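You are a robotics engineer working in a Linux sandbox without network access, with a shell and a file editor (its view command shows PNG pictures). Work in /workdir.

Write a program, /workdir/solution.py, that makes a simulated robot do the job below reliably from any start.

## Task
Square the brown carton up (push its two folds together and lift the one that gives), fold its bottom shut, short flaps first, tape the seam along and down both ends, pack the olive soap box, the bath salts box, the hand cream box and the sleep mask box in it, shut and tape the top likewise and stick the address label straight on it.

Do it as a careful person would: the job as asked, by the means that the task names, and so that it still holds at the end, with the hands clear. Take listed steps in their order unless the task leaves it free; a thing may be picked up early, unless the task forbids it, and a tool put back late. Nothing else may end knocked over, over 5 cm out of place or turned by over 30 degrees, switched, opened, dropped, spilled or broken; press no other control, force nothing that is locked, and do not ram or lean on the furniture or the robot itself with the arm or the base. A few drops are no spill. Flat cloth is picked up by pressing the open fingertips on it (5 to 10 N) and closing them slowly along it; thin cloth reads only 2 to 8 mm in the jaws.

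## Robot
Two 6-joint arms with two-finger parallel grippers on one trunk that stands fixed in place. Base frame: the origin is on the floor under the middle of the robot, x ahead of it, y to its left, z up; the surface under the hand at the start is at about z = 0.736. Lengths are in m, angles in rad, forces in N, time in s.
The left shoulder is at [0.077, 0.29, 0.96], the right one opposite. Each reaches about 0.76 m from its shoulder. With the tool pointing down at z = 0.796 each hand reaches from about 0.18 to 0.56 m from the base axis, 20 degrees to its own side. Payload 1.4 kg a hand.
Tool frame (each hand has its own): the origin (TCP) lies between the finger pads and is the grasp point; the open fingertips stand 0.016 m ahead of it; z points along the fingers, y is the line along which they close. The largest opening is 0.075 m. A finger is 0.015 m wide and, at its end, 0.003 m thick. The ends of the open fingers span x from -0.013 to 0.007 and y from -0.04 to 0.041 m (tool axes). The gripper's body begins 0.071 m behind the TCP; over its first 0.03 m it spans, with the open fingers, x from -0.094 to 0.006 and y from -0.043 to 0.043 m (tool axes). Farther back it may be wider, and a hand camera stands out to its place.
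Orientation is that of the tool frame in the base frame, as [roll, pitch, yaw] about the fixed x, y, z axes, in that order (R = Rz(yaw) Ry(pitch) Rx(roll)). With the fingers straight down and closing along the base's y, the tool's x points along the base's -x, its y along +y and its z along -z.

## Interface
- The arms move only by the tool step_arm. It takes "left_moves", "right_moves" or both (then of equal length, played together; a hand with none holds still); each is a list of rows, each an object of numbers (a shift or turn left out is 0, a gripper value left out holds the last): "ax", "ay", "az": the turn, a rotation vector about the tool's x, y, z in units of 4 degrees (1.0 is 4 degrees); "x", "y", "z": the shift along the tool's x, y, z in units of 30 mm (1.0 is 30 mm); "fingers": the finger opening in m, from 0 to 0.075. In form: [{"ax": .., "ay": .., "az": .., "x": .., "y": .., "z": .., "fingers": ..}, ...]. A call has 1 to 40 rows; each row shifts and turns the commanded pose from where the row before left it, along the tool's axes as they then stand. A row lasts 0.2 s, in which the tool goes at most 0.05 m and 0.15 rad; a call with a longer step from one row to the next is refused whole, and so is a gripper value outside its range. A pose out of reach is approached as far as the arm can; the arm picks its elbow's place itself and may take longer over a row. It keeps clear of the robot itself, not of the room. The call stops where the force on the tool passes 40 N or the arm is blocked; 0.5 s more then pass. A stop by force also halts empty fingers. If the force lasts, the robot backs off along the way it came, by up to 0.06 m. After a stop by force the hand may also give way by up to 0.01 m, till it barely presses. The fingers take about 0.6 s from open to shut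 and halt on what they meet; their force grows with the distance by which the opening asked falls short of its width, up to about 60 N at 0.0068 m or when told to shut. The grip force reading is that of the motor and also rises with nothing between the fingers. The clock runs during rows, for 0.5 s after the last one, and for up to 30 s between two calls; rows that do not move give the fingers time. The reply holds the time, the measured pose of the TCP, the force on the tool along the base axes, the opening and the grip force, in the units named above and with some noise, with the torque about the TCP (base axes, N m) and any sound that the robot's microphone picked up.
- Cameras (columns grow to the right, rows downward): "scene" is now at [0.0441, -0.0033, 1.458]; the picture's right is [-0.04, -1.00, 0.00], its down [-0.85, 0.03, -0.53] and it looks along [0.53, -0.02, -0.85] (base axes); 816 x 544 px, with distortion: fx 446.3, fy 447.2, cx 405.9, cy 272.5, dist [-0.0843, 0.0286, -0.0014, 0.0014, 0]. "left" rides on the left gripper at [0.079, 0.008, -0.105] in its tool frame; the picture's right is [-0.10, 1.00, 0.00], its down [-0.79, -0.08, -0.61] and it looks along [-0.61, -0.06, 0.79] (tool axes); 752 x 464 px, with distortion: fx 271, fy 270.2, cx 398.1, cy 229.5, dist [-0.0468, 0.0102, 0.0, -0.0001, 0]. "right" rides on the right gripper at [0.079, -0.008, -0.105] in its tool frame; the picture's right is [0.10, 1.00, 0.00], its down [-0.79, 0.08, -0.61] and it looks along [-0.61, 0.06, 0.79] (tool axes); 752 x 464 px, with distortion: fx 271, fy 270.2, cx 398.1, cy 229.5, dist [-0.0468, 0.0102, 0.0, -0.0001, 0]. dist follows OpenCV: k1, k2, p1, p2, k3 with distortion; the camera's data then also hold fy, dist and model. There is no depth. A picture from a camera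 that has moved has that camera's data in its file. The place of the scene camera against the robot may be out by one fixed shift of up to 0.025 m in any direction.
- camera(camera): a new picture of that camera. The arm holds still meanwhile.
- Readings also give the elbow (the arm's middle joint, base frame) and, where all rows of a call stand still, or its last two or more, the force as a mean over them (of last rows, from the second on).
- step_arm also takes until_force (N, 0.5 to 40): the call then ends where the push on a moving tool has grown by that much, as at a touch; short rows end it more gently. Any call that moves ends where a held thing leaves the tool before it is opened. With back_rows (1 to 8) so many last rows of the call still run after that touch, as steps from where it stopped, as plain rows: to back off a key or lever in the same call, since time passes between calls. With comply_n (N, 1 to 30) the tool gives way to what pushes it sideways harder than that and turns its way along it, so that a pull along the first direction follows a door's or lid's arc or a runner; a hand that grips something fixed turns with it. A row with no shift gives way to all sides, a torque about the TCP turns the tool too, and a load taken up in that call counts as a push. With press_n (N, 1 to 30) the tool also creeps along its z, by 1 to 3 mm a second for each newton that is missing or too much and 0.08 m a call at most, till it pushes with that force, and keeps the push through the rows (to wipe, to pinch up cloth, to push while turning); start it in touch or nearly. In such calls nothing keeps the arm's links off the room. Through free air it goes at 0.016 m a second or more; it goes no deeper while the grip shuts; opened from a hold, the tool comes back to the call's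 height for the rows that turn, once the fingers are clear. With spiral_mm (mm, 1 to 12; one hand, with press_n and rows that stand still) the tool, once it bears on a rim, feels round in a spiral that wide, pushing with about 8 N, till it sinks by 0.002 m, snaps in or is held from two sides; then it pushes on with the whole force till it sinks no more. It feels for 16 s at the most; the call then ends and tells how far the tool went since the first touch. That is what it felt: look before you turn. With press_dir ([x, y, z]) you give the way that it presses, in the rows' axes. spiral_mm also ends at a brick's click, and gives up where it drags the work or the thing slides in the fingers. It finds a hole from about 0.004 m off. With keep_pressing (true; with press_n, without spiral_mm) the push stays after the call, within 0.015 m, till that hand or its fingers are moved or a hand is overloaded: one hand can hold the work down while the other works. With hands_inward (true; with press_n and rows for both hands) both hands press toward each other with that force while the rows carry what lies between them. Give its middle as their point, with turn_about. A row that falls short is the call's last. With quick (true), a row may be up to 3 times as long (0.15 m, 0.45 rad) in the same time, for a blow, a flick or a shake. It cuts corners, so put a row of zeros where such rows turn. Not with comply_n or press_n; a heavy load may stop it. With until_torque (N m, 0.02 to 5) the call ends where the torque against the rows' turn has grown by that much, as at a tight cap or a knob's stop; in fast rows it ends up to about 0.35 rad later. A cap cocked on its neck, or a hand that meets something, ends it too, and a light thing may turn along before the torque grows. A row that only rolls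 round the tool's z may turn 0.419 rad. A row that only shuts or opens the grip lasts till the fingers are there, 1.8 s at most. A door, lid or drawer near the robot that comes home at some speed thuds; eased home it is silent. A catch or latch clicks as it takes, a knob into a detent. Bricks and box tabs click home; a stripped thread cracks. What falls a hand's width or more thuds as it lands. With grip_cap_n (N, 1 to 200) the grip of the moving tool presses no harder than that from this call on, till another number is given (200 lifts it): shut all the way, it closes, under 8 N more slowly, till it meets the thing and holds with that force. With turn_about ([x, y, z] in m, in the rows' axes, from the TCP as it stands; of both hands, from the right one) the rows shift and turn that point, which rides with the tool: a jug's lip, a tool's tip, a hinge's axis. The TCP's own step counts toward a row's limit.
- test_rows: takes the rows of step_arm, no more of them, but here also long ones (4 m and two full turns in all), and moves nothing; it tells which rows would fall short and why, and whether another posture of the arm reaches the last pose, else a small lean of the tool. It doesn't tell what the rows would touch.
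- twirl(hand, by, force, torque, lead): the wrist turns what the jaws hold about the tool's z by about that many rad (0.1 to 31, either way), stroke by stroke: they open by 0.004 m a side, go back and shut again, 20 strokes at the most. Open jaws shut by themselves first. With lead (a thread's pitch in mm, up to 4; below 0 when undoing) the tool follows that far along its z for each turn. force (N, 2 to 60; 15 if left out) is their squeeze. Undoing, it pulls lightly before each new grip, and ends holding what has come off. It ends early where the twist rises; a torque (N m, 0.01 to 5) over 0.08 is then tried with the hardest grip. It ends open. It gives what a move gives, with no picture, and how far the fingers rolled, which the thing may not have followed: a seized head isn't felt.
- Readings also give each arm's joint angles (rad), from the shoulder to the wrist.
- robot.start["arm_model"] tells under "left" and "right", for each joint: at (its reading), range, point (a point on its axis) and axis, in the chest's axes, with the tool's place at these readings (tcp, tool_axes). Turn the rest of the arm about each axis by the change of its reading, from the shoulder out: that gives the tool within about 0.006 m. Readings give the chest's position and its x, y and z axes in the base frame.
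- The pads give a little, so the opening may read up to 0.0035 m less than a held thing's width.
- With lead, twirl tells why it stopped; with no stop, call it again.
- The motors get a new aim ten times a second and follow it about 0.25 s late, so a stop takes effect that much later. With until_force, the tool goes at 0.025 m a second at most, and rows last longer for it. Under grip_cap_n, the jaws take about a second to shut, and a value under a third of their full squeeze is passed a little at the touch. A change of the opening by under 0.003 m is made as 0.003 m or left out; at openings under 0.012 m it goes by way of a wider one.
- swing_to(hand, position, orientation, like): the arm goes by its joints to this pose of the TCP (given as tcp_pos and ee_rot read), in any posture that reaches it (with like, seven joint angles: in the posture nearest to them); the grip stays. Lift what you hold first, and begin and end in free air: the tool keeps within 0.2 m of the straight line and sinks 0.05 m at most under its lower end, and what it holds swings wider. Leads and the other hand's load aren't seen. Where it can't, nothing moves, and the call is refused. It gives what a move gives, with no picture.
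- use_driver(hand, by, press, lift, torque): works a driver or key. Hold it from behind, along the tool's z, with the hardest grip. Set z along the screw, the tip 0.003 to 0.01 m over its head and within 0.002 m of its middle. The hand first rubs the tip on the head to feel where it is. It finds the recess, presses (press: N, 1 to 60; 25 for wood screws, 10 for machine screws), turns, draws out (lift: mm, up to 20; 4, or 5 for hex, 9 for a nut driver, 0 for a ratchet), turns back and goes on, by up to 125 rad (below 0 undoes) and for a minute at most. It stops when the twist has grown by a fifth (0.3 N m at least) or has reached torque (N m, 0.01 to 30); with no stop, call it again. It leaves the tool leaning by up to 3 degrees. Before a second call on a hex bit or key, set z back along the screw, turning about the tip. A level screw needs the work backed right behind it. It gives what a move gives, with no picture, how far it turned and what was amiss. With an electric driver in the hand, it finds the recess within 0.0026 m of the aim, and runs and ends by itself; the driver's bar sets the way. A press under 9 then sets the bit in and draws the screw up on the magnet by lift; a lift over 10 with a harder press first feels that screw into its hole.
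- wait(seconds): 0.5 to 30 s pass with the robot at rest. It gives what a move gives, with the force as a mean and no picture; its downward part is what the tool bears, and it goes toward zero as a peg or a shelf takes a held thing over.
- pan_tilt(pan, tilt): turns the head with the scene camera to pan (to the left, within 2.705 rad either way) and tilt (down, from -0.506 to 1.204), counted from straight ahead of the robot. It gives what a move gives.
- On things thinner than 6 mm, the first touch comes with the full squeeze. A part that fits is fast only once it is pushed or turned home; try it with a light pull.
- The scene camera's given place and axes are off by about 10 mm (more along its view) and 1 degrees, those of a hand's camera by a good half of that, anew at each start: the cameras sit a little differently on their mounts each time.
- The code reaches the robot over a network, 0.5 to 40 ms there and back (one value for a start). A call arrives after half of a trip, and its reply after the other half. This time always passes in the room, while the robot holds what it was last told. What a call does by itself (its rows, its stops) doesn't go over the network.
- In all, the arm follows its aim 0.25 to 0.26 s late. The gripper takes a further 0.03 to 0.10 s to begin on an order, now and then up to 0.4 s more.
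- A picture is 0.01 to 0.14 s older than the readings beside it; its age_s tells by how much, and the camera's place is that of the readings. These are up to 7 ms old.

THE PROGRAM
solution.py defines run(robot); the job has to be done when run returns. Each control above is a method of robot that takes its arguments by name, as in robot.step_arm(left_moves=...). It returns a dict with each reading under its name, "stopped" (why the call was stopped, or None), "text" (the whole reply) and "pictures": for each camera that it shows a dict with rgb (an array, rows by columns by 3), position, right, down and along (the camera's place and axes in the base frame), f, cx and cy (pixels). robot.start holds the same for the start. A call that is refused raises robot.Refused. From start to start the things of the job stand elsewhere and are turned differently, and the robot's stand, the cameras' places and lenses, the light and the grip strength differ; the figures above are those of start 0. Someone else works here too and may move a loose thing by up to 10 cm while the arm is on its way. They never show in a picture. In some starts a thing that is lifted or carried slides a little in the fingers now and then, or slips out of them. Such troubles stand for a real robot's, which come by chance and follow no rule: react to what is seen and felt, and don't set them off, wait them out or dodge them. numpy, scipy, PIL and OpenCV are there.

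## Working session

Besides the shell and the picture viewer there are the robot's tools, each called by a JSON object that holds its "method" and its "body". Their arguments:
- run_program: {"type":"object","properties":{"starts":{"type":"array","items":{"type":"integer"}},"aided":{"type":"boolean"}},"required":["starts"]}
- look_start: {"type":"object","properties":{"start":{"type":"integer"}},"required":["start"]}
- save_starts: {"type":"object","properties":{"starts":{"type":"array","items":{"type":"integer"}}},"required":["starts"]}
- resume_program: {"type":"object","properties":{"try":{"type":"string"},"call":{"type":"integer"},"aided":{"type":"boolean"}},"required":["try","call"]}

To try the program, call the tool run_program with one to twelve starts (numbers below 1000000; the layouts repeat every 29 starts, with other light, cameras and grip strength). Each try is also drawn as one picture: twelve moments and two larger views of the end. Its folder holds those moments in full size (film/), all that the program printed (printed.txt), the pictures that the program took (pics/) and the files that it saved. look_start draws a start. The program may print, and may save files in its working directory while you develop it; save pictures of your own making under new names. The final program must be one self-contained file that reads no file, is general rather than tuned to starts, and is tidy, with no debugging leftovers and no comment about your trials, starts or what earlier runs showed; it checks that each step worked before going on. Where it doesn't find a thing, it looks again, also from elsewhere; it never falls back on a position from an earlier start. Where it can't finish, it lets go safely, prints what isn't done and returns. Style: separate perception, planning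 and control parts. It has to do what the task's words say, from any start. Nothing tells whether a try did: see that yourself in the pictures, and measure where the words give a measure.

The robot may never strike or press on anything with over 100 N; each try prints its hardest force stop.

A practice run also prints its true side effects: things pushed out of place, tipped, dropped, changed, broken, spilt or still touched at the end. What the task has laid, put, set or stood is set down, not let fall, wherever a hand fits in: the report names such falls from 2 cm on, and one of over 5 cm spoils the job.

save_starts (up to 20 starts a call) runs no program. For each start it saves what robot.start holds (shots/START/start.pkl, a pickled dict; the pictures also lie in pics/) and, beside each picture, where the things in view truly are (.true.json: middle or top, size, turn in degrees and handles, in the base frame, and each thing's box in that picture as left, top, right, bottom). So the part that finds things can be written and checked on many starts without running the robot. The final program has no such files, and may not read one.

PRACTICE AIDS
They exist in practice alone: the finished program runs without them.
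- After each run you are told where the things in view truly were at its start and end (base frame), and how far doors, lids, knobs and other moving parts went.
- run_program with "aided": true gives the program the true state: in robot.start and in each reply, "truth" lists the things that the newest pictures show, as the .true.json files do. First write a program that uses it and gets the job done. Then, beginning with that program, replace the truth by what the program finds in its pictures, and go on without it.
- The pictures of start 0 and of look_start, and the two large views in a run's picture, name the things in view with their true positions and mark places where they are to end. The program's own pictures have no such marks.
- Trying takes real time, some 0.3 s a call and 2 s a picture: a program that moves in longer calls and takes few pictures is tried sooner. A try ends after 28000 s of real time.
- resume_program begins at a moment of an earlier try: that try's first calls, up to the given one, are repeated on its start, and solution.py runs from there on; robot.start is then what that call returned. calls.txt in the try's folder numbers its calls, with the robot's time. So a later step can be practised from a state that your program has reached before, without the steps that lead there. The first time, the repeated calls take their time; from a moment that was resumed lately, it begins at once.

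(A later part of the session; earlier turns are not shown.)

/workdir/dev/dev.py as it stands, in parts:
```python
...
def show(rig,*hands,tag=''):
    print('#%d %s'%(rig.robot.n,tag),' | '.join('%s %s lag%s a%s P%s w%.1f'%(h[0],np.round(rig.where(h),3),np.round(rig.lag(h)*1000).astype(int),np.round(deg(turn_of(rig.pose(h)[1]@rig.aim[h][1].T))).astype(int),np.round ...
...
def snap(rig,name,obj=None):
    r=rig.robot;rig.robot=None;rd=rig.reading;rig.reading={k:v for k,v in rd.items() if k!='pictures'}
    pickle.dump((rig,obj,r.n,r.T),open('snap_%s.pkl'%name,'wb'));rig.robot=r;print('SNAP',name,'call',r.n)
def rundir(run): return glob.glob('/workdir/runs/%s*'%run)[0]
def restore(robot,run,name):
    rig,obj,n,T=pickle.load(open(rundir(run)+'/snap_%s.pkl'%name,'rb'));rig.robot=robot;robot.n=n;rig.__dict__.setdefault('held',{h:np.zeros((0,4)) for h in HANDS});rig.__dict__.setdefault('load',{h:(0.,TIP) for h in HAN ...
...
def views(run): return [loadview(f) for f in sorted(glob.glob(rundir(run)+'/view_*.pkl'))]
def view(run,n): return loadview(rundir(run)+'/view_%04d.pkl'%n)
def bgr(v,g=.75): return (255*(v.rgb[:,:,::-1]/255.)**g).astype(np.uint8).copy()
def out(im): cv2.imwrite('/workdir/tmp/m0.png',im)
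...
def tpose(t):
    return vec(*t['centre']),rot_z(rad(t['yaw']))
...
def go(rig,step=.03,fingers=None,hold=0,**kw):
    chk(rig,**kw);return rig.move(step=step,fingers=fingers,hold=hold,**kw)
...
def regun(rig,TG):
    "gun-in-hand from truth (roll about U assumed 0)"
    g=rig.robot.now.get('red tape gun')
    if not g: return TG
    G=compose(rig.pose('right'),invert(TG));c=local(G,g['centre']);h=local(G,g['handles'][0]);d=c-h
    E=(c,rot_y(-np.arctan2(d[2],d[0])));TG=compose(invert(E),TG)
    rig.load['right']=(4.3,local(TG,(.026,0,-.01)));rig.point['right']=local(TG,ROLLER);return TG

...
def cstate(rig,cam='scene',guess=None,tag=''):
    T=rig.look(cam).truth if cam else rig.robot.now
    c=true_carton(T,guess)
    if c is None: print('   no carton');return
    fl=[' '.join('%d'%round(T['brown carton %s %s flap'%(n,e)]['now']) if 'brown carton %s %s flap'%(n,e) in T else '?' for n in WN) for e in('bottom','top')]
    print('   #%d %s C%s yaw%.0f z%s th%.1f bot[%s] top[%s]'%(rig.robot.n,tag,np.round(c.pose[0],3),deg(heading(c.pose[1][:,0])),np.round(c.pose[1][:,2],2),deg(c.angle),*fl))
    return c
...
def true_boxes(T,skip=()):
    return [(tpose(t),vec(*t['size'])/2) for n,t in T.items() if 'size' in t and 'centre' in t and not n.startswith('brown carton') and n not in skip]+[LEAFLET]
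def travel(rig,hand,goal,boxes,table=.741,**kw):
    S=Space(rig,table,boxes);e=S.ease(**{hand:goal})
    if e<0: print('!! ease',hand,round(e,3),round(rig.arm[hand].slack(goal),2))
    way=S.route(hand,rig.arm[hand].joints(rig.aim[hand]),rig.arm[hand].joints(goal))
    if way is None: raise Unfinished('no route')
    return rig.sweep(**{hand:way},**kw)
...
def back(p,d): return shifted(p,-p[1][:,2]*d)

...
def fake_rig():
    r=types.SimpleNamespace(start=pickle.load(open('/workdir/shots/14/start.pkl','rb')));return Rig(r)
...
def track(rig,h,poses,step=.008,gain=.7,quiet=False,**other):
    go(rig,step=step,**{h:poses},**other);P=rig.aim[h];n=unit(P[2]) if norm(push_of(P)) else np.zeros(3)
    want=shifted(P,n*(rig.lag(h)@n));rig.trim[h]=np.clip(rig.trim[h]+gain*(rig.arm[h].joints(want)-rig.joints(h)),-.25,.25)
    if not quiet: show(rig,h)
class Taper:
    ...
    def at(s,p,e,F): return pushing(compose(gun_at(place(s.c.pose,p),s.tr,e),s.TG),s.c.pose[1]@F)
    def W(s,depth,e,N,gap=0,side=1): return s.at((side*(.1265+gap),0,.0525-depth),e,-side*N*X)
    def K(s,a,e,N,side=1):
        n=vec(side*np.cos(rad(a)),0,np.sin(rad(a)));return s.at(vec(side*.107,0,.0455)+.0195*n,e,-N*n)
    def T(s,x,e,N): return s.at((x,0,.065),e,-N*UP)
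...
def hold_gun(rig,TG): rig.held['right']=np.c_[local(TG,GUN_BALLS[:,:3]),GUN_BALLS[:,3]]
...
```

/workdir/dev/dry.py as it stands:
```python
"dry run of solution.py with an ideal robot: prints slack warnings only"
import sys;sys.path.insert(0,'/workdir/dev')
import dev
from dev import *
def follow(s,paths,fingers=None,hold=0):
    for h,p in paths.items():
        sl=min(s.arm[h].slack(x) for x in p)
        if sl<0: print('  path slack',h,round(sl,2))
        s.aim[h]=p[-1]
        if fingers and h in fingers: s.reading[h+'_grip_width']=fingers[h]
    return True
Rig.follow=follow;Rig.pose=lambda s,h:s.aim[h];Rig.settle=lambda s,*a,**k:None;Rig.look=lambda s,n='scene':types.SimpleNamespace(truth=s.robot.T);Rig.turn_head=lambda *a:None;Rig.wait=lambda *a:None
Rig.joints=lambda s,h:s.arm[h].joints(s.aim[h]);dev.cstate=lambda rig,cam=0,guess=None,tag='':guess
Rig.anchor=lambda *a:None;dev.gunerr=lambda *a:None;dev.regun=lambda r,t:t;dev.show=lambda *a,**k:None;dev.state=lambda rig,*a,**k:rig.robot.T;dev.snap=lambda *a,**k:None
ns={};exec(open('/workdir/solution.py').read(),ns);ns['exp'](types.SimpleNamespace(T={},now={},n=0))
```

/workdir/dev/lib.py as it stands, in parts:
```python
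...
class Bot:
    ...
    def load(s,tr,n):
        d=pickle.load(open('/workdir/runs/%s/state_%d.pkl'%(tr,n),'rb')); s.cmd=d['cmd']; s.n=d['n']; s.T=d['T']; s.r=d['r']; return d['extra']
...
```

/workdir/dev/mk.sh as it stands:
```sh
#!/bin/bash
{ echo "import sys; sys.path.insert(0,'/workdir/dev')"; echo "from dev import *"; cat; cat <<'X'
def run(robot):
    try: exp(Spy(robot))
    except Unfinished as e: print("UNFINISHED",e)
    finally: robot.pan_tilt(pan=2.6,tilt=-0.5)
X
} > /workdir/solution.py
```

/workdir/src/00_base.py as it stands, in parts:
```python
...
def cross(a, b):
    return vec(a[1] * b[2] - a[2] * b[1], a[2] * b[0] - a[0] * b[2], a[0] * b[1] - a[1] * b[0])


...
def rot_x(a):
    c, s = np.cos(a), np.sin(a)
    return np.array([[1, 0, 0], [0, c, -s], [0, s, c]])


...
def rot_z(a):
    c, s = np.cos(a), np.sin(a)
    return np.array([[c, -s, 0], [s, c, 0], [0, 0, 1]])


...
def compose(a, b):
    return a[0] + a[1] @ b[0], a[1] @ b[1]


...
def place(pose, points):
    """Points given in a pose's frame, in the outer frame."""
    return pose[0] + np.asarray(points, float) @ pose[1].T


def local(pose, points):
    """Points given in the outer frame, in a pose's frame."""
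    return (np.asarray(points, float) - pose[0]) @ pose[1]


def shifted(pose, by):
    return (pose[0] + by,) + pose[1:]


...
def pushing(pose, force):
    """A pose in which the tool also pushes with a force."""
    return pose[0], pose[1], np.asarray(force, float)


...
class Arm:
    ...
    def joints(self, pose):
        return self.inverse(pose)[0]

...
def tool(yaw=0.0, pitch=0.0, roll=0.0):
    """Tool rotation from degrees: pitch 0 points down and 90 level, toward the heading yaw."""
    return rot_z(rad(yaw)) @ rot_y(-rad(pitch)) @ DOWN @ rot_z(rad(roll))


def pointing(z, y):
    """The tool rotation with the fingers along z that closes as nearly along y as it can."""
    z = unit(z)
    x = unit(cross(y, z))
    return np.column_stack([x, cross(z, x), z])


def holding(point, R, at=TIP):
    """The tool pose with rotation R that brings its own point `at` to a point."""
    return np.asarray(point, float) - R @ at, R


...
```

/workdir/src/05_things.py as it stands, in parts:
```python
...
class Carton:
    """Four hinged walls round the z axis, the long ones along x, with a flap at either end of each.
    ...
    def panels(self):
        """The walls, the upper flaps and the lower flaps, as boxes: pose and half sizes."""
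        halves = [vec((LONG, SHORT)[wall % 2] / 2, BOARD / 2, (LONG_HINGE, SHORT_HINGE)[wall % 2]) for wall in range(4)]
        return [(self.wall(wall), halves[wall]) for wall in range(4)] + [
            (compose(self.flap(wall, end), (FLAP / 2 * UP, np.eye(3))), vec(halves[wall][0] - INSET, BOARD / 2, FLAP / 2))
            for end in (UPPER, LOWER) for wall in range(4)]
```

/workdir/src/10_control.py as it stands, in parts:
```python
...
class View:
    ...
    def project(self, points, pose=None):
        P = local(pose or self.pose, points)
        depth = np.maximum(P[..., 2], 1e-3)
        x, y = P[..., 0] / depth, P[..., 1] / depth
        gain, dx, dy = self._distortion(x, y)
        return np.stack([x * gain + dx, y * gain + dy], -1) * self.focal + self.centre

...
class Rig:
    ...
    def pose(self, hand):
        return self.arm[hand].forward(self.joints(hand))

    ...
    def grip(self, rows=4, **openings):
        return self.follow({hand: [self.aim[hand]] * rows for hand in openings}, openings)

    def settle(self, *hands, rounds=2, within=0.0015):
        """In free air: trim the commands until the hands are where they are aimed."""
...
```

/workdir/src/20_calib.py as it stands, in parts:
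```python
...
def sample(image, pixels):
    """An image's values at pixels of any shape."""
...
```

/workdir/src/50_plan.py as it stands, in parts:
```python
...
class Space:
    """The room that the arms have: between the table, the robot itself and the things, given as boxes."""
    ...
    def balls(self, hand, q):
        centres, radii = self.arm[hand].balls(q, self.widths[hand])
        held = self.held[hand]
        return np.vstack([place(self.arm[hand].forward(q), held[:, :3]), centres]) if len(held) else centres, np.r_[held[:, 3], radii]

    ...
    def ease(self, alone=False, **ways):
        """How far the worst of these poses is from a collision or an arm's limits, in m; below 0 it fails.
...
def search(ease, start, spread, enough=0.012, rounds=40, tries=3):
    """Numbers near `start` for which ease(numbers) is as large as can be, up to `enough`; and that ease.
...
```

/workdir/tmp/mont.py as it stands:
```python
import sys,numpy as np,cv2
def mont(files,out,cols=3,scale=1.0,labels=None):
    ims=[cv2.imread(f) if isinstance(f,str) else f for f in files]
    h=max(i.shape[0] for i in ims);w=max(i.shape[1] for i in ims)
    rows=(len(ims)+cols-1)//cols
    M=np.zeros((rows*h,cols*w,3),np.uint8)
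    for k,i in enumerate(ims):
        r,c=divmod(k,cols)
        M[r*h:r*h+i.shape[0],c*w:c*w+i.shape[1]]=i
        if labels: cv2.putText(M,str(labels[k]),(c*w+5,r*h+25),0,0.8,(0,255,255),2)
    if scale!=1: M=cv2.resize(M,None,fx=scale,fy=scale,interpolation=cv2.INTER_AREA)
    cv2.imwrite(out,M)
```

{"method": "resume_program", "body": {"try": "044_start14", "call": 234, "aided": true}}

```text
start 14: the program ran to its end; ended at 514 s after 41 calls; force stops 0; side effects: supply carton back bottom is still touched; tape gun is still touched; picture: runs/047_start14/film.png
truly, at the start (base frame, m): brown carton middle [0.415, -0.135, 0.743], turned -92.0 degrees; olive soap box middle [0.365, 0.076, 0.757], turned 79.0 degrees; brown carton inside top [0.371, -0.133, 0.824], turned -92.0 degrees; bath salts box middle [0.437, 0.221, 0.763], turned 77.0 degrees; hand cream box middle [0.474, 0.082, 0.757], turned 60.0 degrees; sleep mask box middle [0.337, 0.208, 0.755], turned 159.0 degrees; address label middle [0.608, 0.067, 0.816], turned -90.0 degrees; brown carton left bottom flap middle [0.329, -0.101, 0.749], turned to 0.0 degrees (shut 90.0, open 0.0); brown carton front bottom flap middle [0.324, -0.131, 0.743], turned to 0.0 degrees (shut 90.0, open 0.0); brown carton left wall middle [0.416, -0.104, 0.749], turned to 2.0 degrees (shut 90.0, open 0.0); brown carton back bottom flap middle [0.318, -0.291, 0.752], turned to 0.0 degrees (shut 90.0, open 0.0); brown carton back wall middle [0.409, -0.294, 0.752], turned to 178.0 degrees (shut 90.0, open 0.0); brown carton left top flap middle [0.504, -0.108, 0.749], turned to 0.0 degrees (shut 90.0, open 0.0); twine spool middle [0.407, 0.32, 0.786], turned -87.0 degrees; brown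 carton front top flap middle [0.507, -0.138, 0.743], turned to 0.0 degrees (shut 90.0, open 0.0); brown carton back top flap middle [0.5, -0.298, 0.752], turned to 0.0 degrees (shut 90.0, open 0.0)
truly, at the end (base frame, m): brown carton middle [0.44, -0.258, 0.872], turned -41.0 degrees; brown carton left bottom flap middle [0.44, -0.153, 0.919], turned to 90.1 degrees (shut 90.0, open 0.0); red tape gun middle [0.335, -0.011, 0.97], turned -119.0 degrees; brown carton back bottom flap middle [0.524, -0.169, 0.923], turned to 90.3 degrees (shut 90.0, open 0.0); brown carton back wall middle [0.551, -0.138, 0.872], turned to 92.3 degrees (shut 90.0, open 0.0); brown carton left wall middle [0.41, -0.125, 0.872], turned to 87.7 degrees (shut 90.0, open 0.0); brown carton front bottom flap middle [0.466, -0.227, 0.923], turned to 90.3 degrees (shut 90.0, open 0.0); brown carton left top flap middle [0.41, -0.125, 0.785], turned to -0.1 degrees (shut 90.0, open 0.0); brown carton front top flap middle [0.44, -0.258, 0.781], turned to 0.8 degrees (shut 90.0, open 0.0); label feeder middle [0.634, 0.067, 0.778], turned -90.0 degrees; leaflet middle [0.801, -0.246, 0.874], turned -68.0 degrees
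truly, parts that move: brown carton left bottom flap turns from 90 (shut) to 0 (open) degrees: 0 at the start, 0 to 91.5 on the way, 90.1 at the end; brown carton front bottom flap turns from 90 (shut) to 0 (open) degrees: 0 at the start, 0 to 90.4 on the way, 90.3 at the end; brown carton left wall turns from 90 (shut) to 0 (open) degrees: 2 at the start, 2 to 87.7 on the way, 87.7 at the end; brown carton back bottom flap turns from 90 (shut) to 0 (open) degrees: 0 at the start, 0 to 90.3 on the way, 90.3 at the end; brown carton back wall turns from 90 (shut) to 0 (open) degrees: 178 at the start, 92.3 to 178 on the way, 92.3 at the end; brown carton left top flap turns from 90 (shut) to 0 (open) degrees: 0 at the start, -0.1 to 0 on the way, -0.1 at the end; brown carton front top flap turns from 90 (shut) to 0 (open) degrees: 0 at the start, 0 to 1.2 on the way, 0.8 at the end; brown carton back top flap turns from 90 (shut) to 0 (open) degrees: 0 at the start, 0 to 0 on the way, 0 at the end
 turn W,V [-0.2  3.9]
  #239 heard: rip
#240  r [ 0.523 -0.27   0.914] lag[-2  4 -1] a[ 0  0 -1] P[-2  3  1] w21.8
#241  r [ 0.525 -0.274  0.943] lag[1 0 2] a[ 0 -1  0] P[ 1  1 -1] w21.8
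#242  r [ 0.51  -0.247  0.946] lag[2 2 4] a[ 0 -1  0] P[ 0  0 -1] w21.8
  #243 heard: rip
#243  r [ 0.509 -0.25   0.938] lag[ 0 -1  0] a[0 0 0] P[ 1  0 -9] w21.8
  #244 heard: rip
#244  r [ 0.497 -0.233  0.937] lag[  9 -14   0] a[-2 -2 -1] P[  0   2 -10] w21.8
   #245  C[ 0.454 -0.168  0.872] yaw-56 z[-0.  0.  1.] th87.6 bot[90 90 90 90] top[0 ? ? 0]
  #249 heard: rip
  #250 heard: rip, rip
  #251 heard: rip
  #253 heard: rip
#253  r [ 0.398 -0.084  0.939] lag[1 0 1] a[0 0 0] P[-1  1 -6] w21.8
#254  r [ 0.394 -0.079  0.94 ] lag[-3  4  0] a[0 0 1] P[ 0  0 -1] w21.8
#255  r [ 0.375 -0.055  0.935] lag[-5  4 -4] a[0 1 1] P[ 1  0 -1] w21.8
#256  r [ 0.38  -0.056  0.913] lag[0 2 0] a[0 0 0] P[ 1  0 -1] w21.8
   #256  C[ 0.453 -0.169  0.872] yaw-56 z[-0.  0.  1.] th87.6 bot[90 90 90 90] top[1 ? ? 0]
  #257 heard: rip
#257  r [ 0.386 -0.072  0.913] lag[ 2 -9  1] a[-1  0 -1] P[ 3 -3  0] w21.8
   #257  C[ 0.457 -0.174  0.872] yaw-53 z[-0.  0.  1.] th87.6 bot[90 90 90 90] top[1 ? ? 0]
  #258 heard: rip, snap
#258  r [ 0.391 -0.069  0.896] lag[ 7 -5  6] a[ 1 -1  0] P[ 3 -4 -1] w21.8
   #258  C[ 0.457 -0.174  0.872] yaw-53 z[0. 0. 1.] th87.6 bot[90 90 90 90] top[1 ? ? 0]
#259  r [ 0.4   -0.062  0.897] lag[16  2 27] a[ 2 -4  0] P[ 5 -3 -6] w21.8
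   #259  C[ 0.457 -0.174  0.872] yaw-53 z[-0. -0.  1.] th87.6 bot[90 90 90 90] top[1 ? ? 0]
SNAP down call 261
#262  r [ 0.403 -0.055  0.9  ] lag[19  8 31] a[ 4 -4  0] P[ 3 -1 -7] w21.8
#263  r [ 0.404 -0.05   0.903] lag[20 14 33] a[ 4 -5  0] P[  3   0 -10] w21.8
#264  r [ 0.404 -0.045  0.908] lag[20 18 38] a[ 6 -5  0] P[  5   1 -13] w21.8
   #265  C[ 0.458 -0.174  0.872] yaw-53 z[-0.  0.  1.] th87.6 bot[90 ? 90 90] top[1 ? ? 0]
#266  r [ 0.403 -0.037  0.91 ] lag[30 10 41] a[ 4 -6 -2] P[  3   7 -17] w21.8
#267  r [ 0.41  -0.028  0.907] lag[37 19 52] a[ 6 -8 -1] P[  2   7 -18] w21.8
#268  r [ 0.265 -0.086  0.741] lag[-108  -39  -98] a[-8 20  3] P[-2 -4  7] w21.8
#269  r [ 0.311 -0.057  0.779] lag[-62 -10 -46] a[-3 11  3] P[ 4  0 -2] w21.8
#270  r [ 0.356 -0.032  0.817] lag[ -1 -10  -8] a[-1  1 -2] P[ 1 -1  0] w21.8
#271  r [ 0.344 -0.002  0.823] lag[ 4 -5 -2] a[-1 -1 -1] P[-1 -1  1] w21.8
#272  r [0.324 0.026 0.826] lag[ 2 -2  2] a[0 0 0] P[ 1  0 -1] w21.8
   #273  C[ 0.495 -0.198  0.872] yaw-40 z[-0. -0.  1.] th87.7 bot[90 ? 90 90] top[1 ? ? 0]
```

```bash
cd /workdir && cat tmp/gunv.py | head -30; python3 - <<'E'
import sys;sys.path.insert(0,'/workdir/dev')
from dev import *
V=views('047');print([(v.n,v.name) for v in V])
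ims=[]
for v in V:
    if v.name=='scene' and v.n>250: ims.append(cv2.resize(bgr(v)[150:400,350:650],None,fx=1.75,fy=1.75,interpolation=cv2.INTER_CUBIC))
f=sorted(glob.glob('/workdir/runs/047_start14/film/*.png'));print(f[-5:])
ims+=[cv2.resize(cv2.imread(x)[110:285,190:400],None,fx=2.5,fy=2.5,interpolation=cv2.INTER_CUBIC) for x in f[-5:-2]]
mont(ims,'/workdir/tmp/m0.png',3,1,list(range(6)))
E
```

```text
import sys;sys.path.insert(0,'/workdir/dev')
from dev import *
best=[]
for r in ['%03d'%i for i in range(6,21)]:
    try: V=views(r)
    except Exception as e: continue
    for v in V:
        g=v.truth.get('red tape gun')
        if g and v.name!='scene': print(r,v.n,v.name,np.round(v.pose[0]-g['centre'],2),g['tilt'])
[(235, 'scene'), (260, 'scene'), (261, 'right'), (265, 'scene'), (273, 'scene'), (274, 'right')]
['/workdir/runs/047_start14/film/07_499s.png', '/workdir/runs/047_start14/film/08_503s.png', '/workdir/runs/047_start14/film/09_512s.png', '/workdir/runs/047_start14/film/10_512s.png', '/workdir/runs/047_start14/film/11_514s.png']
```

View /workdir/tmp/m0.png

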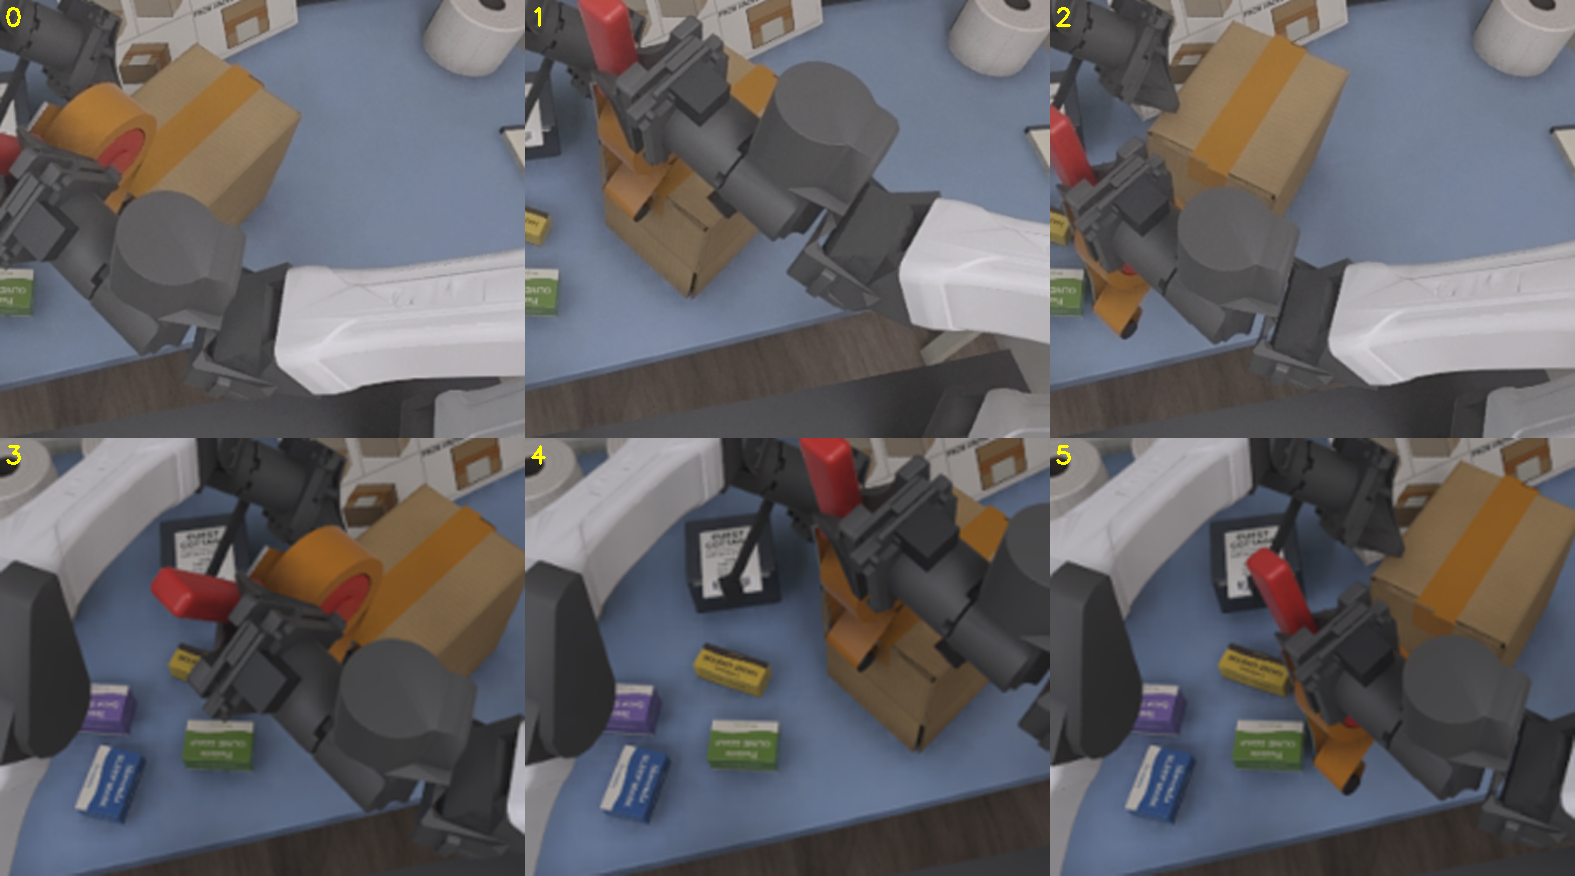

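```bash
cd /workdir && python3 tmp/gunv.py | awk '$NF==0' | head -40; python3 - <<'E'
import sys;sys.path.insert(0,'/workdir/dev')
from dev import *
C=[]
for r in ['%03d'%i for i in list(range(6,21))+[39,44]]:
    try: V=views(r)
    except Exception as e: continue
    for v in V:
        g=v.truth.get('red tape gun')
        if g and v.name!='scene' and g['tilt']==0:
            p=place(tpose(g),(.13,-.03,0));u=v.project(p)
            if 30<u[0]<720 and 30<u[1]<300: C.append((norm(p-v.pose[0]),r,v))
C.sort(key=lambda c:c[0]);ims=[]
for d,r,v in C[:6]:
    G=tpose(v.truth['red tape gun']);print(r,v.n,local(G,v.pose[0]))
    U,Vv=np.meshgrid(np.arange(.04,.19,.0003),np.arange(.04,-.09,-.0003))
    im=sample(bgr(v,.6),v.project(place(G,np.stack([U,Vv,U*0+.025],-1)))).copy()
    for u in np.arange(.04,.19,.01):
        for w in np.arange(-.09,.04,.01): cv2.circle(im,(int((u-.04)/.0003),int((.04-w)/.0003)),3 if abs(u-.14)<1e-4 and abs(w+.05)<1e-4 else 1,(0,255,0),-1)
    ims.append(im)
mont(ims,'/workdir/tmp/m0.png',3,1,list(range(6)))
E
```

```text
009 5 left [-0.16  0.7   0.2 ] 0
009 7 left [-0.23  0.52  0.23] 0
009 9 left [-0.23  0.54  0.29] 0
009 13 left [-0.23  0.7   0.18] 0
009 19 left [0.1  0.68 0.19] 0
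009 24 right [-0.25 -0.03  0.24] 0
009 26 right [-0.14  0.09  0.21] 0
010 5 left [-0.16  0.7   0.2 ] 0
010 7 left [-0.23  0.52  0.23] 0
010 9 left [-0.23  0.54  0.29] 0
010 13 left [-0.23  0.7   0.18] 0
010 19 left [0.1  0.68 0.19] 0
010 24 right [-0.25 -0.03  0.24] 0
010 26 right [-0.14  0.09  0.21] 0
010 44 right [-0.1  -0.01  0.27] 0
010 46 right [-0.04  0.01  0.2 ] 0
010 48 right [-0.02  0.19  0.15] 0
010 50 right [-0.03 -0.16  0.12] 0
011 45 right [-0.14 -0.03  0.18] 0
011 49 right [-0.14 -0.04  0.11] 0
011 51 right [-0.14 -0.04  0.11] 0
012 55 right [-0.12 -0.09  0.19] 0
012 59 right [ 0.03 -0.01  0.19] 0
012 67 right [ 0.03 -0.    0.11] 0
013 82 left [-0.17  0.49  0.17] 0
013 85 left [-0.04  0.55  0.26] 0
013 88 left [-0.16  0.54  0.15] 0
019 52 left [-0.14  0.56  0.07] 0
019 53 right [-0.16  0.05  0.1 ] 0
010 50 [-0.0554 -0.1498  0.1178]
010 46 [-0.0408  0.0114  0.2023]
010 48 [0.0028 0.1917 0.1472]
010 44 [-0.105   0.0005  0.2699]
010 24 [-0.2562  0.0028  0.2445]
009 24 [-0.2566  0.0039  0.2439]
```

View /workdir/tmp/m0.png

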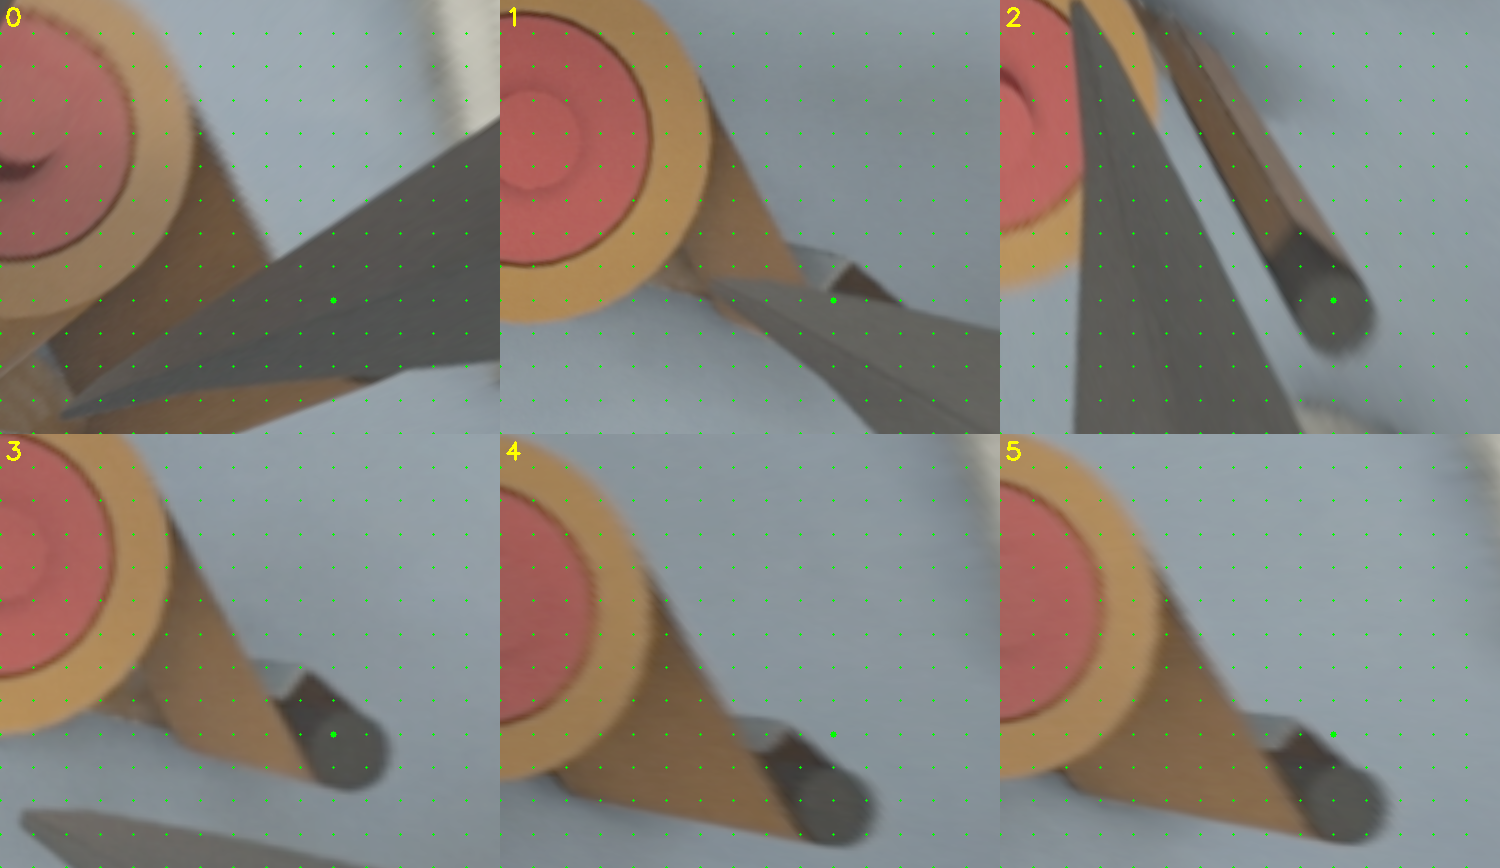

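```bash
cd /workdir && cat > tmp/w3.py <<'E'
import sys;sys.path.insert(0,'/workdir/dev')
from dev import *
rig=fake_rig();TG=(vec(-.06,-.018,-.003),np.diag([1.,-1,-1]));hold_gun(rig,TG);rig.held['right']=rig.held['right'][:-4]
z=(.872,.7935)[int(sys.argv[1])]
for cx,cy,yaw in [(.45,-.17,-70),(.45,-.17,-55),(.45,-.17,-40),(.45,-.17,-25),(.4,-.12,-55),(.4,-.12,-40),(.5,-.25,-55),(.5,-.25,-35),(.42,-.28,-55),(.42,-.28,-40)]:
    c=Carton((vec(cx,cy,z),rot_z(rad(yaw))));t=Taper(c,TG);S=Space(rig,.741,[],[(c.pose,vec(.114,.084,.0525))],left=0,right=.022)
    s='%s w1 %.3f'%((z,cx,cy,yaw),S.ease(True,right=[t.W(.055,108,0,.015),t.K(90,100,0)]))
    for e in (38,):
        def L(x): return holding(place(c.pose,(np.clip(x[0],-.09,.08),np.clip(x[1],-.06,.065),.0525)),tool(x[2],np.clip(x[3],0,62),x[4]))
        Rs=[t.K(90,e+15,0,-1),t.W(.055,e,0,0,-1),t.W(.055,e+24,0,0.0,-1)]
        x,v=search(lambda x:S.ease(left=[L(x)]*3,right=Rs),(0,.05,-70,40,0),(.04,.02,30,20,60),enough=.03,rounds=30,tries=2)
        s+=' | e%d r%.3f %s %.3f'%(e,S.ease(True,right=Rs),np.round(x*(100,100,1,1,1)).astype(int),v)
    print(s)
E
python3 tmp/w3.py 0 > tmp/o0 & python3 tmp/w3.py 1 > tmp/o1; wait; cat tmp/o0 tmp/o1
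```

```text
(0.872, 0.45, -0.17, -70) w1 0.073 | e38 r0.043 [-10   7 -93  63 -53] 0.011
(0.872, 0.45, -0.17, -55) w1 0.053 | e38 r0.028 [ -6   9 -99  54 -23] 0.021
(0.872, 0.45, -0.17, -40) w1 0.035 | e38 r0.022 [ -3   7 -86  48 -26] 0.022
(0.872, 0.45, -0.17, -25) w1 0.018 | e38 r0.002 [  0   5 -70  40   0] 0.002
(0.872, 0.4, -0.12, -55) w1 0.060 | e38 r-0.013 [  0   5 -82  52 -17] -0.013
(0.872, 0.4, -0.12, -40) w1 0.042 | e38 r-0.022 [  0   5 -70  40   0] -0.022
(0.872, 0.5, -0.25, -55) w1 0.042 | e38 r0.035 [ -8  10 -89  61 -20] 0.017
(0.872, 0.5, -0.25, -35) w1 -0.003 | e38 r0.004 [  0   6 -64  57 -15] 0.004
(0.872, 0.42, -0.28, -55) w1 0.028 | e38 r0.015 [ -3   7 -89  63 -18] 0.015
(0.872, 0.42, -0.28, -40) w1 0.013 | e38 r0.000 [ -1   5 -72  50 -19] 0.000
(0.7935, 0.45, -0.17, -70) w1 0.044 | e38 r0.030 [ -10   11 -107   49 -181] 0.014
(0.7935, 0.45, -0.17, -55) w1 0.053 | e38 r0.010 [ -1   6 -87  57 -34] 0.010
(0.7935, 0.45, -0.17, -40) w1 0.035 | e38 r-0.010 [  0   5 -70  40   0] -0.010
(0.7935, 0.45, -0.17, -25) w1 0.018 | e38 r-0.042 [  0   5 -70  40   0] -0.042
(0.7935, 0.4, -0.12, -55) w1 0.045 | e38 r-0.013 [  0   5 -70  38  -3] -0.013
(0.7935, 0.4, -0.12, -40) w1 0.042 | e38 r-0.022 [  0   5 -70  40   0] -0.022
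(0.7935, 0.5, -0.25, -55) w1 0.042 | e38 r-0.001 [ -3   5 -80  60 -18] -0.001
(0.7935, 0.5, -0.25, -35) w1 0.014 | e38 r-0.032 [ -1   5 -69  43   0] -0.032
(0.7935, 0.42, -0.28, -55) w1 0.028 | e38 r-0.016 [  0   5 -71  47  -9] -0.016
(0.7935, 0.42, -0.28, -40) w1 0.013 | e38 r-0.033 [  0   5 -70  40   0] -0.033
```

```bash
cd /workdir && cat >> dev/dev.py <<'E'
EDGE=vec(.006,0,.016)
def clamp(h,spin,lean,y=0.,z=0.,gap=0.):
    "tool pose in the carton's frame; spin 0 = fingers along -z, 90 = along +y"
    n=X*SIDE[h];d=rot_x(spin)@-UP;zt=np.cos(lean)*d+np.sin(lean)*n
    return holding(vec(0,y,z)-n*(.114+gap),pointing(zt,cross(d,n)),EDGE)
def rolled(P,a,table,lift):
    "carton pose turned by a about its long axis, lowest point lift over the table"
    R=P[1]@rot_x(a);low=min((R@vec(0,y,z))[2] for y in(-.084,.084) for z in(-.1315,.0525))
    return vec(P[0][0],P[0][1],table-low+lift),R
E
cat > tmp/roll.py <<'E'
import sys;sys.path.insert(0,'/workdir/dev')
from dev import *
rig=fake_rig();_,obj,n,T=pickle.load(open(rundir('037')+'/snap_held.pkl','rb'));O=true_boxes(T);table=.741
S=Space(rig,table,O,left=.06,right=.06)
part=int(sys.argv[1])
for cx,cy in [(.38,-.15),(.45,-.15),(.4,-.25),(.48,-.25),(.42,-.3)]:
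    def poses(x):
        P=(vec(cx,cy,0),rot_z(rad(x[0])));out={}
        for h,(s,l) in zip(HANDS,(x[1:3],x[3:5])):
            G=clamp(h,rad(s+90*part),rad(np.clip(l,42,70)),np.clip(x[5],-.04,.04),np.clip(x[6],-.02,.02))
            out[h]=[compose(rolled(P,-rad(a+90*part),table,.01*(0<a<90)),G) for a in (0,30,60,90)]
        return out
    x,v=search(lambda x:S.ease(**poses(x)),(-100,90,50,90,50,0,0),(15,15,8,15,8,.02,.01),enough=.03,rounds=30,tries=2)
    print(part,cx,cy,np.round(x*(1,1,1,1,1,100,100)).astype(int),round(v,3),[np.round(deg(rig.arm[h].joints(poses(x)[h][k]))).astype(int).tolist() for h in HANDS for k in(0,3)])
E
python3 tmp/roll.py 0 > tmp/o0 & python3 tmp/roll.py 1 > tmp/o1; wait; cat tmp/o0 tmp/o1
```

```text
0 0.38 -0.15 [-107   67   60   53   61   -5    0] 0.026 [[23, 43, 130, -64, 36, 94], [22, 61, 68, 67, 29, 99], [-35, 19, 160, -19, 18, 54], [-29, 43, 115, 72, 37, 74]]
0 0.45 -0.15 [-99  74  45  64  46  -1  -1] 0.018 [[25, 48, 125, -70, 60, 95], [22, 61, 64, 58, 43, 107], [-23, 32, 148, -56, 32, 79], [-19, 52, 88, 74, 49, 78]]
0 0.4 -0.25 [-117   93   65   55   64   -3   -2] 0.019 [[31, 69, 89, -70, 29, 90], [31, 75, 44, 50, 25, 99], [-52, 33, 140, 18, 15, 20], [-47, 48, 111, 77, 41, 65]]
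0 0.48 -0.25 [-108  112   67   75   39   -3    0] 0.016 [[28, 76, 73, -75, 33, 83], [27, 79, 43, 19, 28, 109], [-38, 34, 151, -71, 28, 79], [-31, 51, 78, 76, 53, 74]]
0 0.42 -0.3 [-113  105   53   74   41   -2    0] 0.014 [[37, 72, 86, -80, 51, 85], [36, 74, 42, 35, 42, 109], [-55, 28, 155, -52, 19, 62], [-43, 45, 92, 75, 56, 66]]
1 0.38 -0.15 [-102   71   44   58   49   -5   -3] 0.019 [[30, 40, 142, -77, 63, 96], [23, 67, 57, 64, 43, 105], [-32, 17, 163, -38, 26, 66], [-23, 55, 93, 74, 48, 78]]
1 0.45 -0.15 [-95  61  37  83  58  -1  -2] 0.006 [[29, 45, 132, -64, 70, 102], [21, 74, 44, 75, 42, 112], [-25, 55, 135, -83, 12, 79], [-21, 60, 84, 65, 37, 63]]
1 0.4 -0.25 [-114   86   47   62   46    2   -1] -0.006 [[35, 72, 98, -76, 53, 91], [33, 75, 43, 56, 43, 103], [-49, 42, 156, -54, 24, 61], [-41, 48, 108, 65, 53, 71]]
1 0.48 -0.25 [-100  100   47   86   39   -4   -2] -0.004 [[35, 67, 101, -86, 67, 85], [29, 80, 33, 39, 49, 115], [-38, 50, 138, -89, 20, 85], [-29, 65, 58, 76, 52, 66]]
1 0.42 -0.3 [-103  114   61   87   34   -4   -2] -0.004 [[39, 71, 91, -87, 53, 78], [35, 75, 58, -2, 42, 120], [-53, 46, 144, -83, 9, 76], [-39, 58, 73, 73, 54, 58]]
```

```bash
cd /workdir && cat >> dev/dev.py <<'E'
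def put_gun(rig,TG,GG,O):
    P=compose(GG,TG);travel(rig,'right',shifted(P,.06*UP),O);rig.settle('right');go(rig,right=shifted(P,.002*UP),step=.012)
    rig.load['right']=(0.,TIP);rig.point['right']=TIP;rig.held['right']=np.zeros((0,4));rig.trim['right']*=0
    go(rig,right=P,hold=1);show(rig,'right');rig.grip(right=.06);go(rig,right=shifted(P,.08*UP))
def tape(rig,c,TG,hold=(-.06,.06,-99,54,-23)):
    h='right';t=Taper(c,TG);L=rig.aim['left'];robot=rig.robot;q=dict(quiet=1)
    go(rig,right=t.W(.055,108,0,.012),step=.015);rig.settle('right')
    track(rig,h,t.W(.055,108,5),left=pushing(L,-12*UP-3*t.tr),**q);track(rig,h,t.W(.03,108,5),**q);track(rig,h,t.W(.01,108,4))
    track(rig,h,t.at((.1265,0,.069),104,0*X),left=L,**q);track(rig,h,t.at((.097,0,.069),100,0*X),**q);track(rig,h,t.T(.097,98,7));track(rig,h,t.T(.06,90,7))
    go(rig,left=shifted(L[:2],t.tr*.04+UP*.05))
    L=holding(place(c.pose,(*hold[:2],.0525)),tool(*hold[2:]));O=true_boxes(robot.T,['red tape gun'])+c.panels()
    travel(rig,'left',shifted(back(L,.03),.01*UP),O,fingers=dict(left=0));rig.settle('left')
    for x in (.02,-.03,-.07): track(rig,h,t.T(x,80+x*200,7),**q)
    go(rig,left=pushing(L,-12*UP),step=.01)
    track(rig,h,t.T(-.102,58,6));track(rig,h,t.at((-.104,0,.067),55,0*X),**q);track(rig,h,t.at((-.132,0,.067),46,0*X),**q);track(rig,h,t.W(.012,38,0,.006,-1))
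    track(rig,h,t.W(.012,38,4.5,0,-1),left=pushing(L,-12*UP+3*t.tr))
    for d in (.035,.055): track(rig,h,t.W(d,38,4.5,0,-1))
    cstate(rig,None,c)
    for e in (46,52,58,64): track(rig,h,t.W(.055,e,4,0,-1))
    track(rig,h,t.W(.055,60,0,.03,-1),left=pushing(L,-10*UP));go(rig,left=[L,shifted(back(L,.05),.03*UP)],step=.02);rig.trim[h]*=0
E
dev/mk.sh <<'E'
def exp(robot):
    rig,(F,c,TG,GG)=restore(robot,'044','ready');table=F[0][2];h='right'
    def st(cam=None): return cstate(rig,cam,guess=c)
    c=st('scene');TG=regun(rig,TG);tape(rig,c,TG);c=st()
    O=true_boxes(robot.T,['red tape gun']);put_gun(rig,TG,GG,O+c.panels());c=st('scene');snap(rig,'taped',(F,c))
    O=true_boxes(robot.T);S=Space(rig,table,O,left=.06,right=.06);rig.point={h:EDGE for h in HANDS}
    def carry(way,start,spread):
        def grips(x,gap=0): return {h:clamp(h,rad(s),rad(np.clip(l,42,70)),np.clip(x[4],-.035,.035),np.clip(x[5],-.008,.008),gap) for h,(s,l) in zip(HANDS,(x[:2],x[2:4]))}
        x,v=search(lambda x:S.ease(**{h:[compose(c.pose,grips(x,.02)[h])]+[compose(P,G) for P in way] for h,G in grips(x).items()}),start,spread,enough=.02);print('carry',x,v)
        for h in HANDS: travel(rig,h,compose(c.pose,grips(x,.02)[h]),O+c.panels(),fingers={h:.06})
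        rig.settle(*HANDS);G=grips(x)
        A=lambda P,h,N:pushing(compose(P,G[h]),N*SIDE[h]*P[1][:,0])
        go(rig,step=.01,**{h:[A(c.pose,h,0),A(c.pose,h,8)] for h in HANDS});show(rig);st()
        for P in way: go(rig,step=.02,**{h:A(P,h,8) for h in HANDS});st()
        show(rig);go(rig,step=.01,**{h:[A(P,h,0),compose(P,grips(x,.025)[h])] for h in HANDS});return st('scene')
    P=(vec(.43,-.18,c.pose[0][2]),rot_z(rad(-100)))
    c=carry([shifted(c.pose,.01*UP),shifted(P,.01*UP),P],(20,48,20,48,0,0),(20,8,20,8,.02,.005))
    c=carry([shifted(c.pose,.015*UP)]+[shifted(rolled(c.pose,-rad(a),table,.015),X*a/90*.04) for a in (15,30,45,60,75,90)]+[shifted(rolled(c.pose,-rad(90),table,0),X*.04)],(75,50,70,50,0,0),(15,8,15,8,.02,.005))
    snap(rig,'lying',(F,c))
E
python3 dev/dry.py
```

```text
carry [65.9021 54.3883 72.8204 40.7916 -0.0387 -0.0085] -0.011417971037889073
!! ease left -0.006 -0.05
  path slack left -0.05
!! ease right -0.011 -0.11
  path slack right -0.11
!! slack left -0.05 [ 0.349 -0.082  0.866] [ 63.  39. 143. -74. 129. 121.]
!! slack left -0.05 [ 0.349 -0.082  0.866] [ 63.  39. 143. -74. 129. 121.]
  path slack left -0.05
  path slack right -0.04
!! slack left -0.05 [ 0.349 -0.082  0.876] [ 63.  36. 143. -72. 129. 121.]
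  path slack left -0.05
carry [ 91.1331  56.7755 101.6759  41.4921   0.0367   0.0061] -0.10001971961956505
!! ease left -0.039 -0.39
  path slack left -0.39
!! ease right -0.1 -1.0Traceback (most recent call last):
  File "/workdir/dev/dry.py", line 15, in <module>
    ns={};exec(open('/workdir/solution.py').read(),ns);ns['exp'](types.SimpleNamespace(T={},now={},n=0))
                                                       ~~~~~~~~~^^^^^^^^^^^^^^^^^^^^^^^^^^^^^^^^^^^^^^^^
  File "<string>", line 20, in exp
  File "<string>", line 12, in carry
  File "/workdir/dev/dev.py", line 162, in travel
    if way is None: raise Unfinished('no route')
                    ^^^^^^^^^^^^^^^^^^^^^^^^^^^^
sol.Unfinished: no route
```

{"method": "resume_program", "body": {"try": "044_start14", "call": 234, "aided": true}}

```text
start 14: the program ran to its end; ended at 500 s after 26 calls; force stops 0; side effects: supply carton back bottom is still touched; tape gun is still touched; picture: runs/048_start14/film.png
truly, at the start (base frame, m): brown carton middle [0.415, -0.135, 0.743], turned -92.0 degrees; olive soap box middle [0.365, 0.076, 0.757], turned 79.0 degrees; brown carton inside top [0.371, -0.133, 0.824], turned -92.0 degrees; bath salts box middle [0.437, 0.221, 0.763], turned 77.0 degrees; hand cream box middle [0.474, 0.082, 0.757], turned 60.0 degrees; sleep mask box middle [0.337, 0.208, 0.755], turned 159.0 degrees; address label middle [0.608, 0.067, 0.816], turned -90.0 degrees; brown carton left bottom flap middle [0.329, -0.101, 0.749], turned to 0.0 degrees (shut 90.0, open 0.0); brown carton front bottom flap middle [0.324, -0.131, 0.743], turned to 0.0 degrees (shut 90.0, open 0.0); brown carton left wall middle [0.416, -0.104, 0.749], turned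 to 2.0 degrees (shut 90.0, open 0.0); brown carton back bottom flap middle [0.318, -0.291, 0.752], turned to 0.0 degrees (shut 90.0, open 0.0); brown carton back wall middle [0.409, -0.294, 0.752], turned to 178.0 degrees (shut 90.0, open 0.0); brown carton left top flap middle [0.504, -0.108, 0.749], turned to 0.0 degrees (shut 90.0, open 0.0); twine spool middle [0.407, 0.32, 0.786], turned -87.0 degrees; brown carton front top flap middle [0.507, -0.138, 0.743], turned to 0.0 degrees (shut 90.0, open 0.0); brown carton back top flap middle [0.5, -0.298, 0.752], turned to 0.0 degrees (shut 90.0, open 0.0)
truly, at the end (base frame, m): brown carton middle [0.382, -0.21, 0.872], turned -56.0 degrees; brown carton inside top [0.45, -0.165, 0.917], turned -56.0 degrees; bath salts box middle [0.437, 0.221, 0.763], turned 77.0 degrees; brown carton left bottom flap middle [0.411, -0.109, 0.919], turned to 90.0 degrees (shut 90.0, open 0.0); red tape gun middle [0.349, -0.02, 1.075], turned -60.0 degrees; brown carton back bottom flap middle [0.488, -0.147, 0.923], turned to 90.3 degrees (shut 90.0, open 0.0); brown carton back wall middle [0.522, -0.125, 0.872], turned to 92.4 degrees (shut 90.0, open 0.0); brown carton left wall middle [0.39, -0.074, 0.872], turned to 87.6 degrees (shut 90.0, open 0.0); brown carton front bottom flap middle [0.416, -0.187, 0.923], turned to 90.2 degrees (shut 90.0, open 0.0); brown carton left top flap middle [0.39, -0.074, 0.785], turned to -0.1 degrees (shut 90.0, open 0.0); brown carton front top flap middle [0.383, -0.21, 0.781], turned to 1.0 degrees (shut 90.0, open 0.0); label feeder middle [0.634, 0.067, 0.778], turned -90.0 degrees; leaflet middle [0.801, -0.246, 0.874], turned -68.0 degrees; twine spool middle [0.407, 0.32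, 0.786], turned -87.0 degrees; toilet roll middle [0.628, 0.324, 0.792], turned 93.0 degrees
truly, parts that move: brown carton left bottom flap turns from 90 (shut) to 0 (open) degrees: 0 at the start, 0 to 90.1 on the way, 90 at the end; brown carton front bottom flap turns from 90 (shut) to 0 (open) degrees: 0 at the start, 0 to 90.3 on the way, 90.2 at the end; brown carton left wall turns from 90 (shut) to 0 (open) degrees: 2 at the start, 2 to 87.6 on the way, 87.6 at the end; brown carton back bottom flap turns from 90 (shut) to 0 (open) degrees: 0 at the start, 0 to 90.3 on the way, 90.3 at the end; brown carton back wall turns from 90 (shut) to 0 (open) degrees: 178 at the start, 92.4 to 178 on the way, 92.4 at the end; brown carton left top flap turns from 90 (shut) to 0 (open) degrees: 0 at the start, -0.1 to 0 on the way, -0.1 at the end; brown carton front top flap turns from 90 (shut) to 0 (open) degrees: 0 at the start, 0 to 1 on the way, 1 at the end; brown carton back top flap turns from 90 (shut) to 0 (open) degrees: 0 at the start, 0 to 0 on the way, 0 at the end
   #235  C[ 0.454 -0.169  0.872] yaw-56 z[-0. -0.  1.] th87.6 bot[90 90 90 90] top[0 ? ? 0]
  #240 heard: rip
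#241  r [ 0.522 -0.27   0.914] lag[-3  4 -1] a[0 1 0] P[-2  3  1] w21.8
  #244 heard: rip
#244  r [ 0.51  -0.25   0.938] lag[ 1 -1  0] a[0 0 0] P[ 1  1 -8] w21.8
  #245 heard: rip
#245  r [ 0.494 -0.228  0.938] lag[ 6 -9  1] a[-2 -1 -1] P[ 0  1 -7] w21.8
  #250 heard: rip, rip
  #251 heard: rip, rip
  #252 heard: rip
  #254 heard: rip
#254  r [ 0.396 -0.087  0.937] lag[-1 -3  0] a[-1  0  0] P[ 0  1 -6] w21.8
  #255 heard: rip
  #257 right hand out of reach, approached as far as the arm can: row 1 (row 1: the arm would meet the other arm; short by 0.006 m and 0.017 rad) | the left forearm leant on something, up to 6 N
  #258 the left forearm leant on something, up to 5 N
#258  l [ 0.47  -0.083  0.926] lag[-1  2  1] a[1 1 1] P[  0  -1 -12] w0.0 | r [ 0.382 -0.07   0.939] lag[ 0 -4  0] a[ 0  0 -1] P[0 0 0] w21.8
   #259  C[ 0.452 -0.167  0.872] yaw-56 z[-0.  0.  1.] th87.6 bot[90 90 90 90] top[1 ? ? 0]
UNFINISHED stopped
```

```bash
cd /workdir && python3 - <<'E'
import sys;sys.path.insert(0,'/workdir/dev')
from dev import *
rig,(F,c,TG,GG)=restore(types.SimpleNamespace(T={}),'044','ready');v=view('048',259)
S=Space(rig,.741,[],left=0,right=.022)
a=S.balls('left',v.joints['left']);b=S.balls('right',v.joints['right']);D=cdist(a[0],b[0])-a[1][:,None]-b[1]
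print(len(a[0]),len(b[0]),len(rig.held['right']))
for k in np.argsort(D.ravel())[:6]: print(np.unravel_index(k,D.shape),D.ravel()[k])
D=D[:,14:];print('arm',np.unravel_index(D.argmin(),D.shape),D.min())
im=cv2.resize(bgr(v),None,fx=2,fy=2)
for (C,R),col in((a,(0,255,0)),(b,(0,255,255))):
    for p,r in zip(C,R): cv2.circle(im,tuple(np.int32(v.project(p)*2)),int(2*r*446/local(v.pose,p)[2]),col,1)
out(im[150:900,100:1500])
E
```

```text
54 68 14
(np.int64(47), np.int64(0)) 0.020113486195074855
(np.int64(48), np.int64(0)) 0.029636850180796506
(np.int64(46), np.int64(0)) 0.030329922116537966
(np.int64(47), np.int64(1)) 0.03212786816563597
(np.int64(46), np.int64(1)) 0.033301850438351294
(np.int64(46), np.int64(2)) 0.04272580985122287
arm (np.int64(45), np.int64(10)) 0.06184124820626419
```

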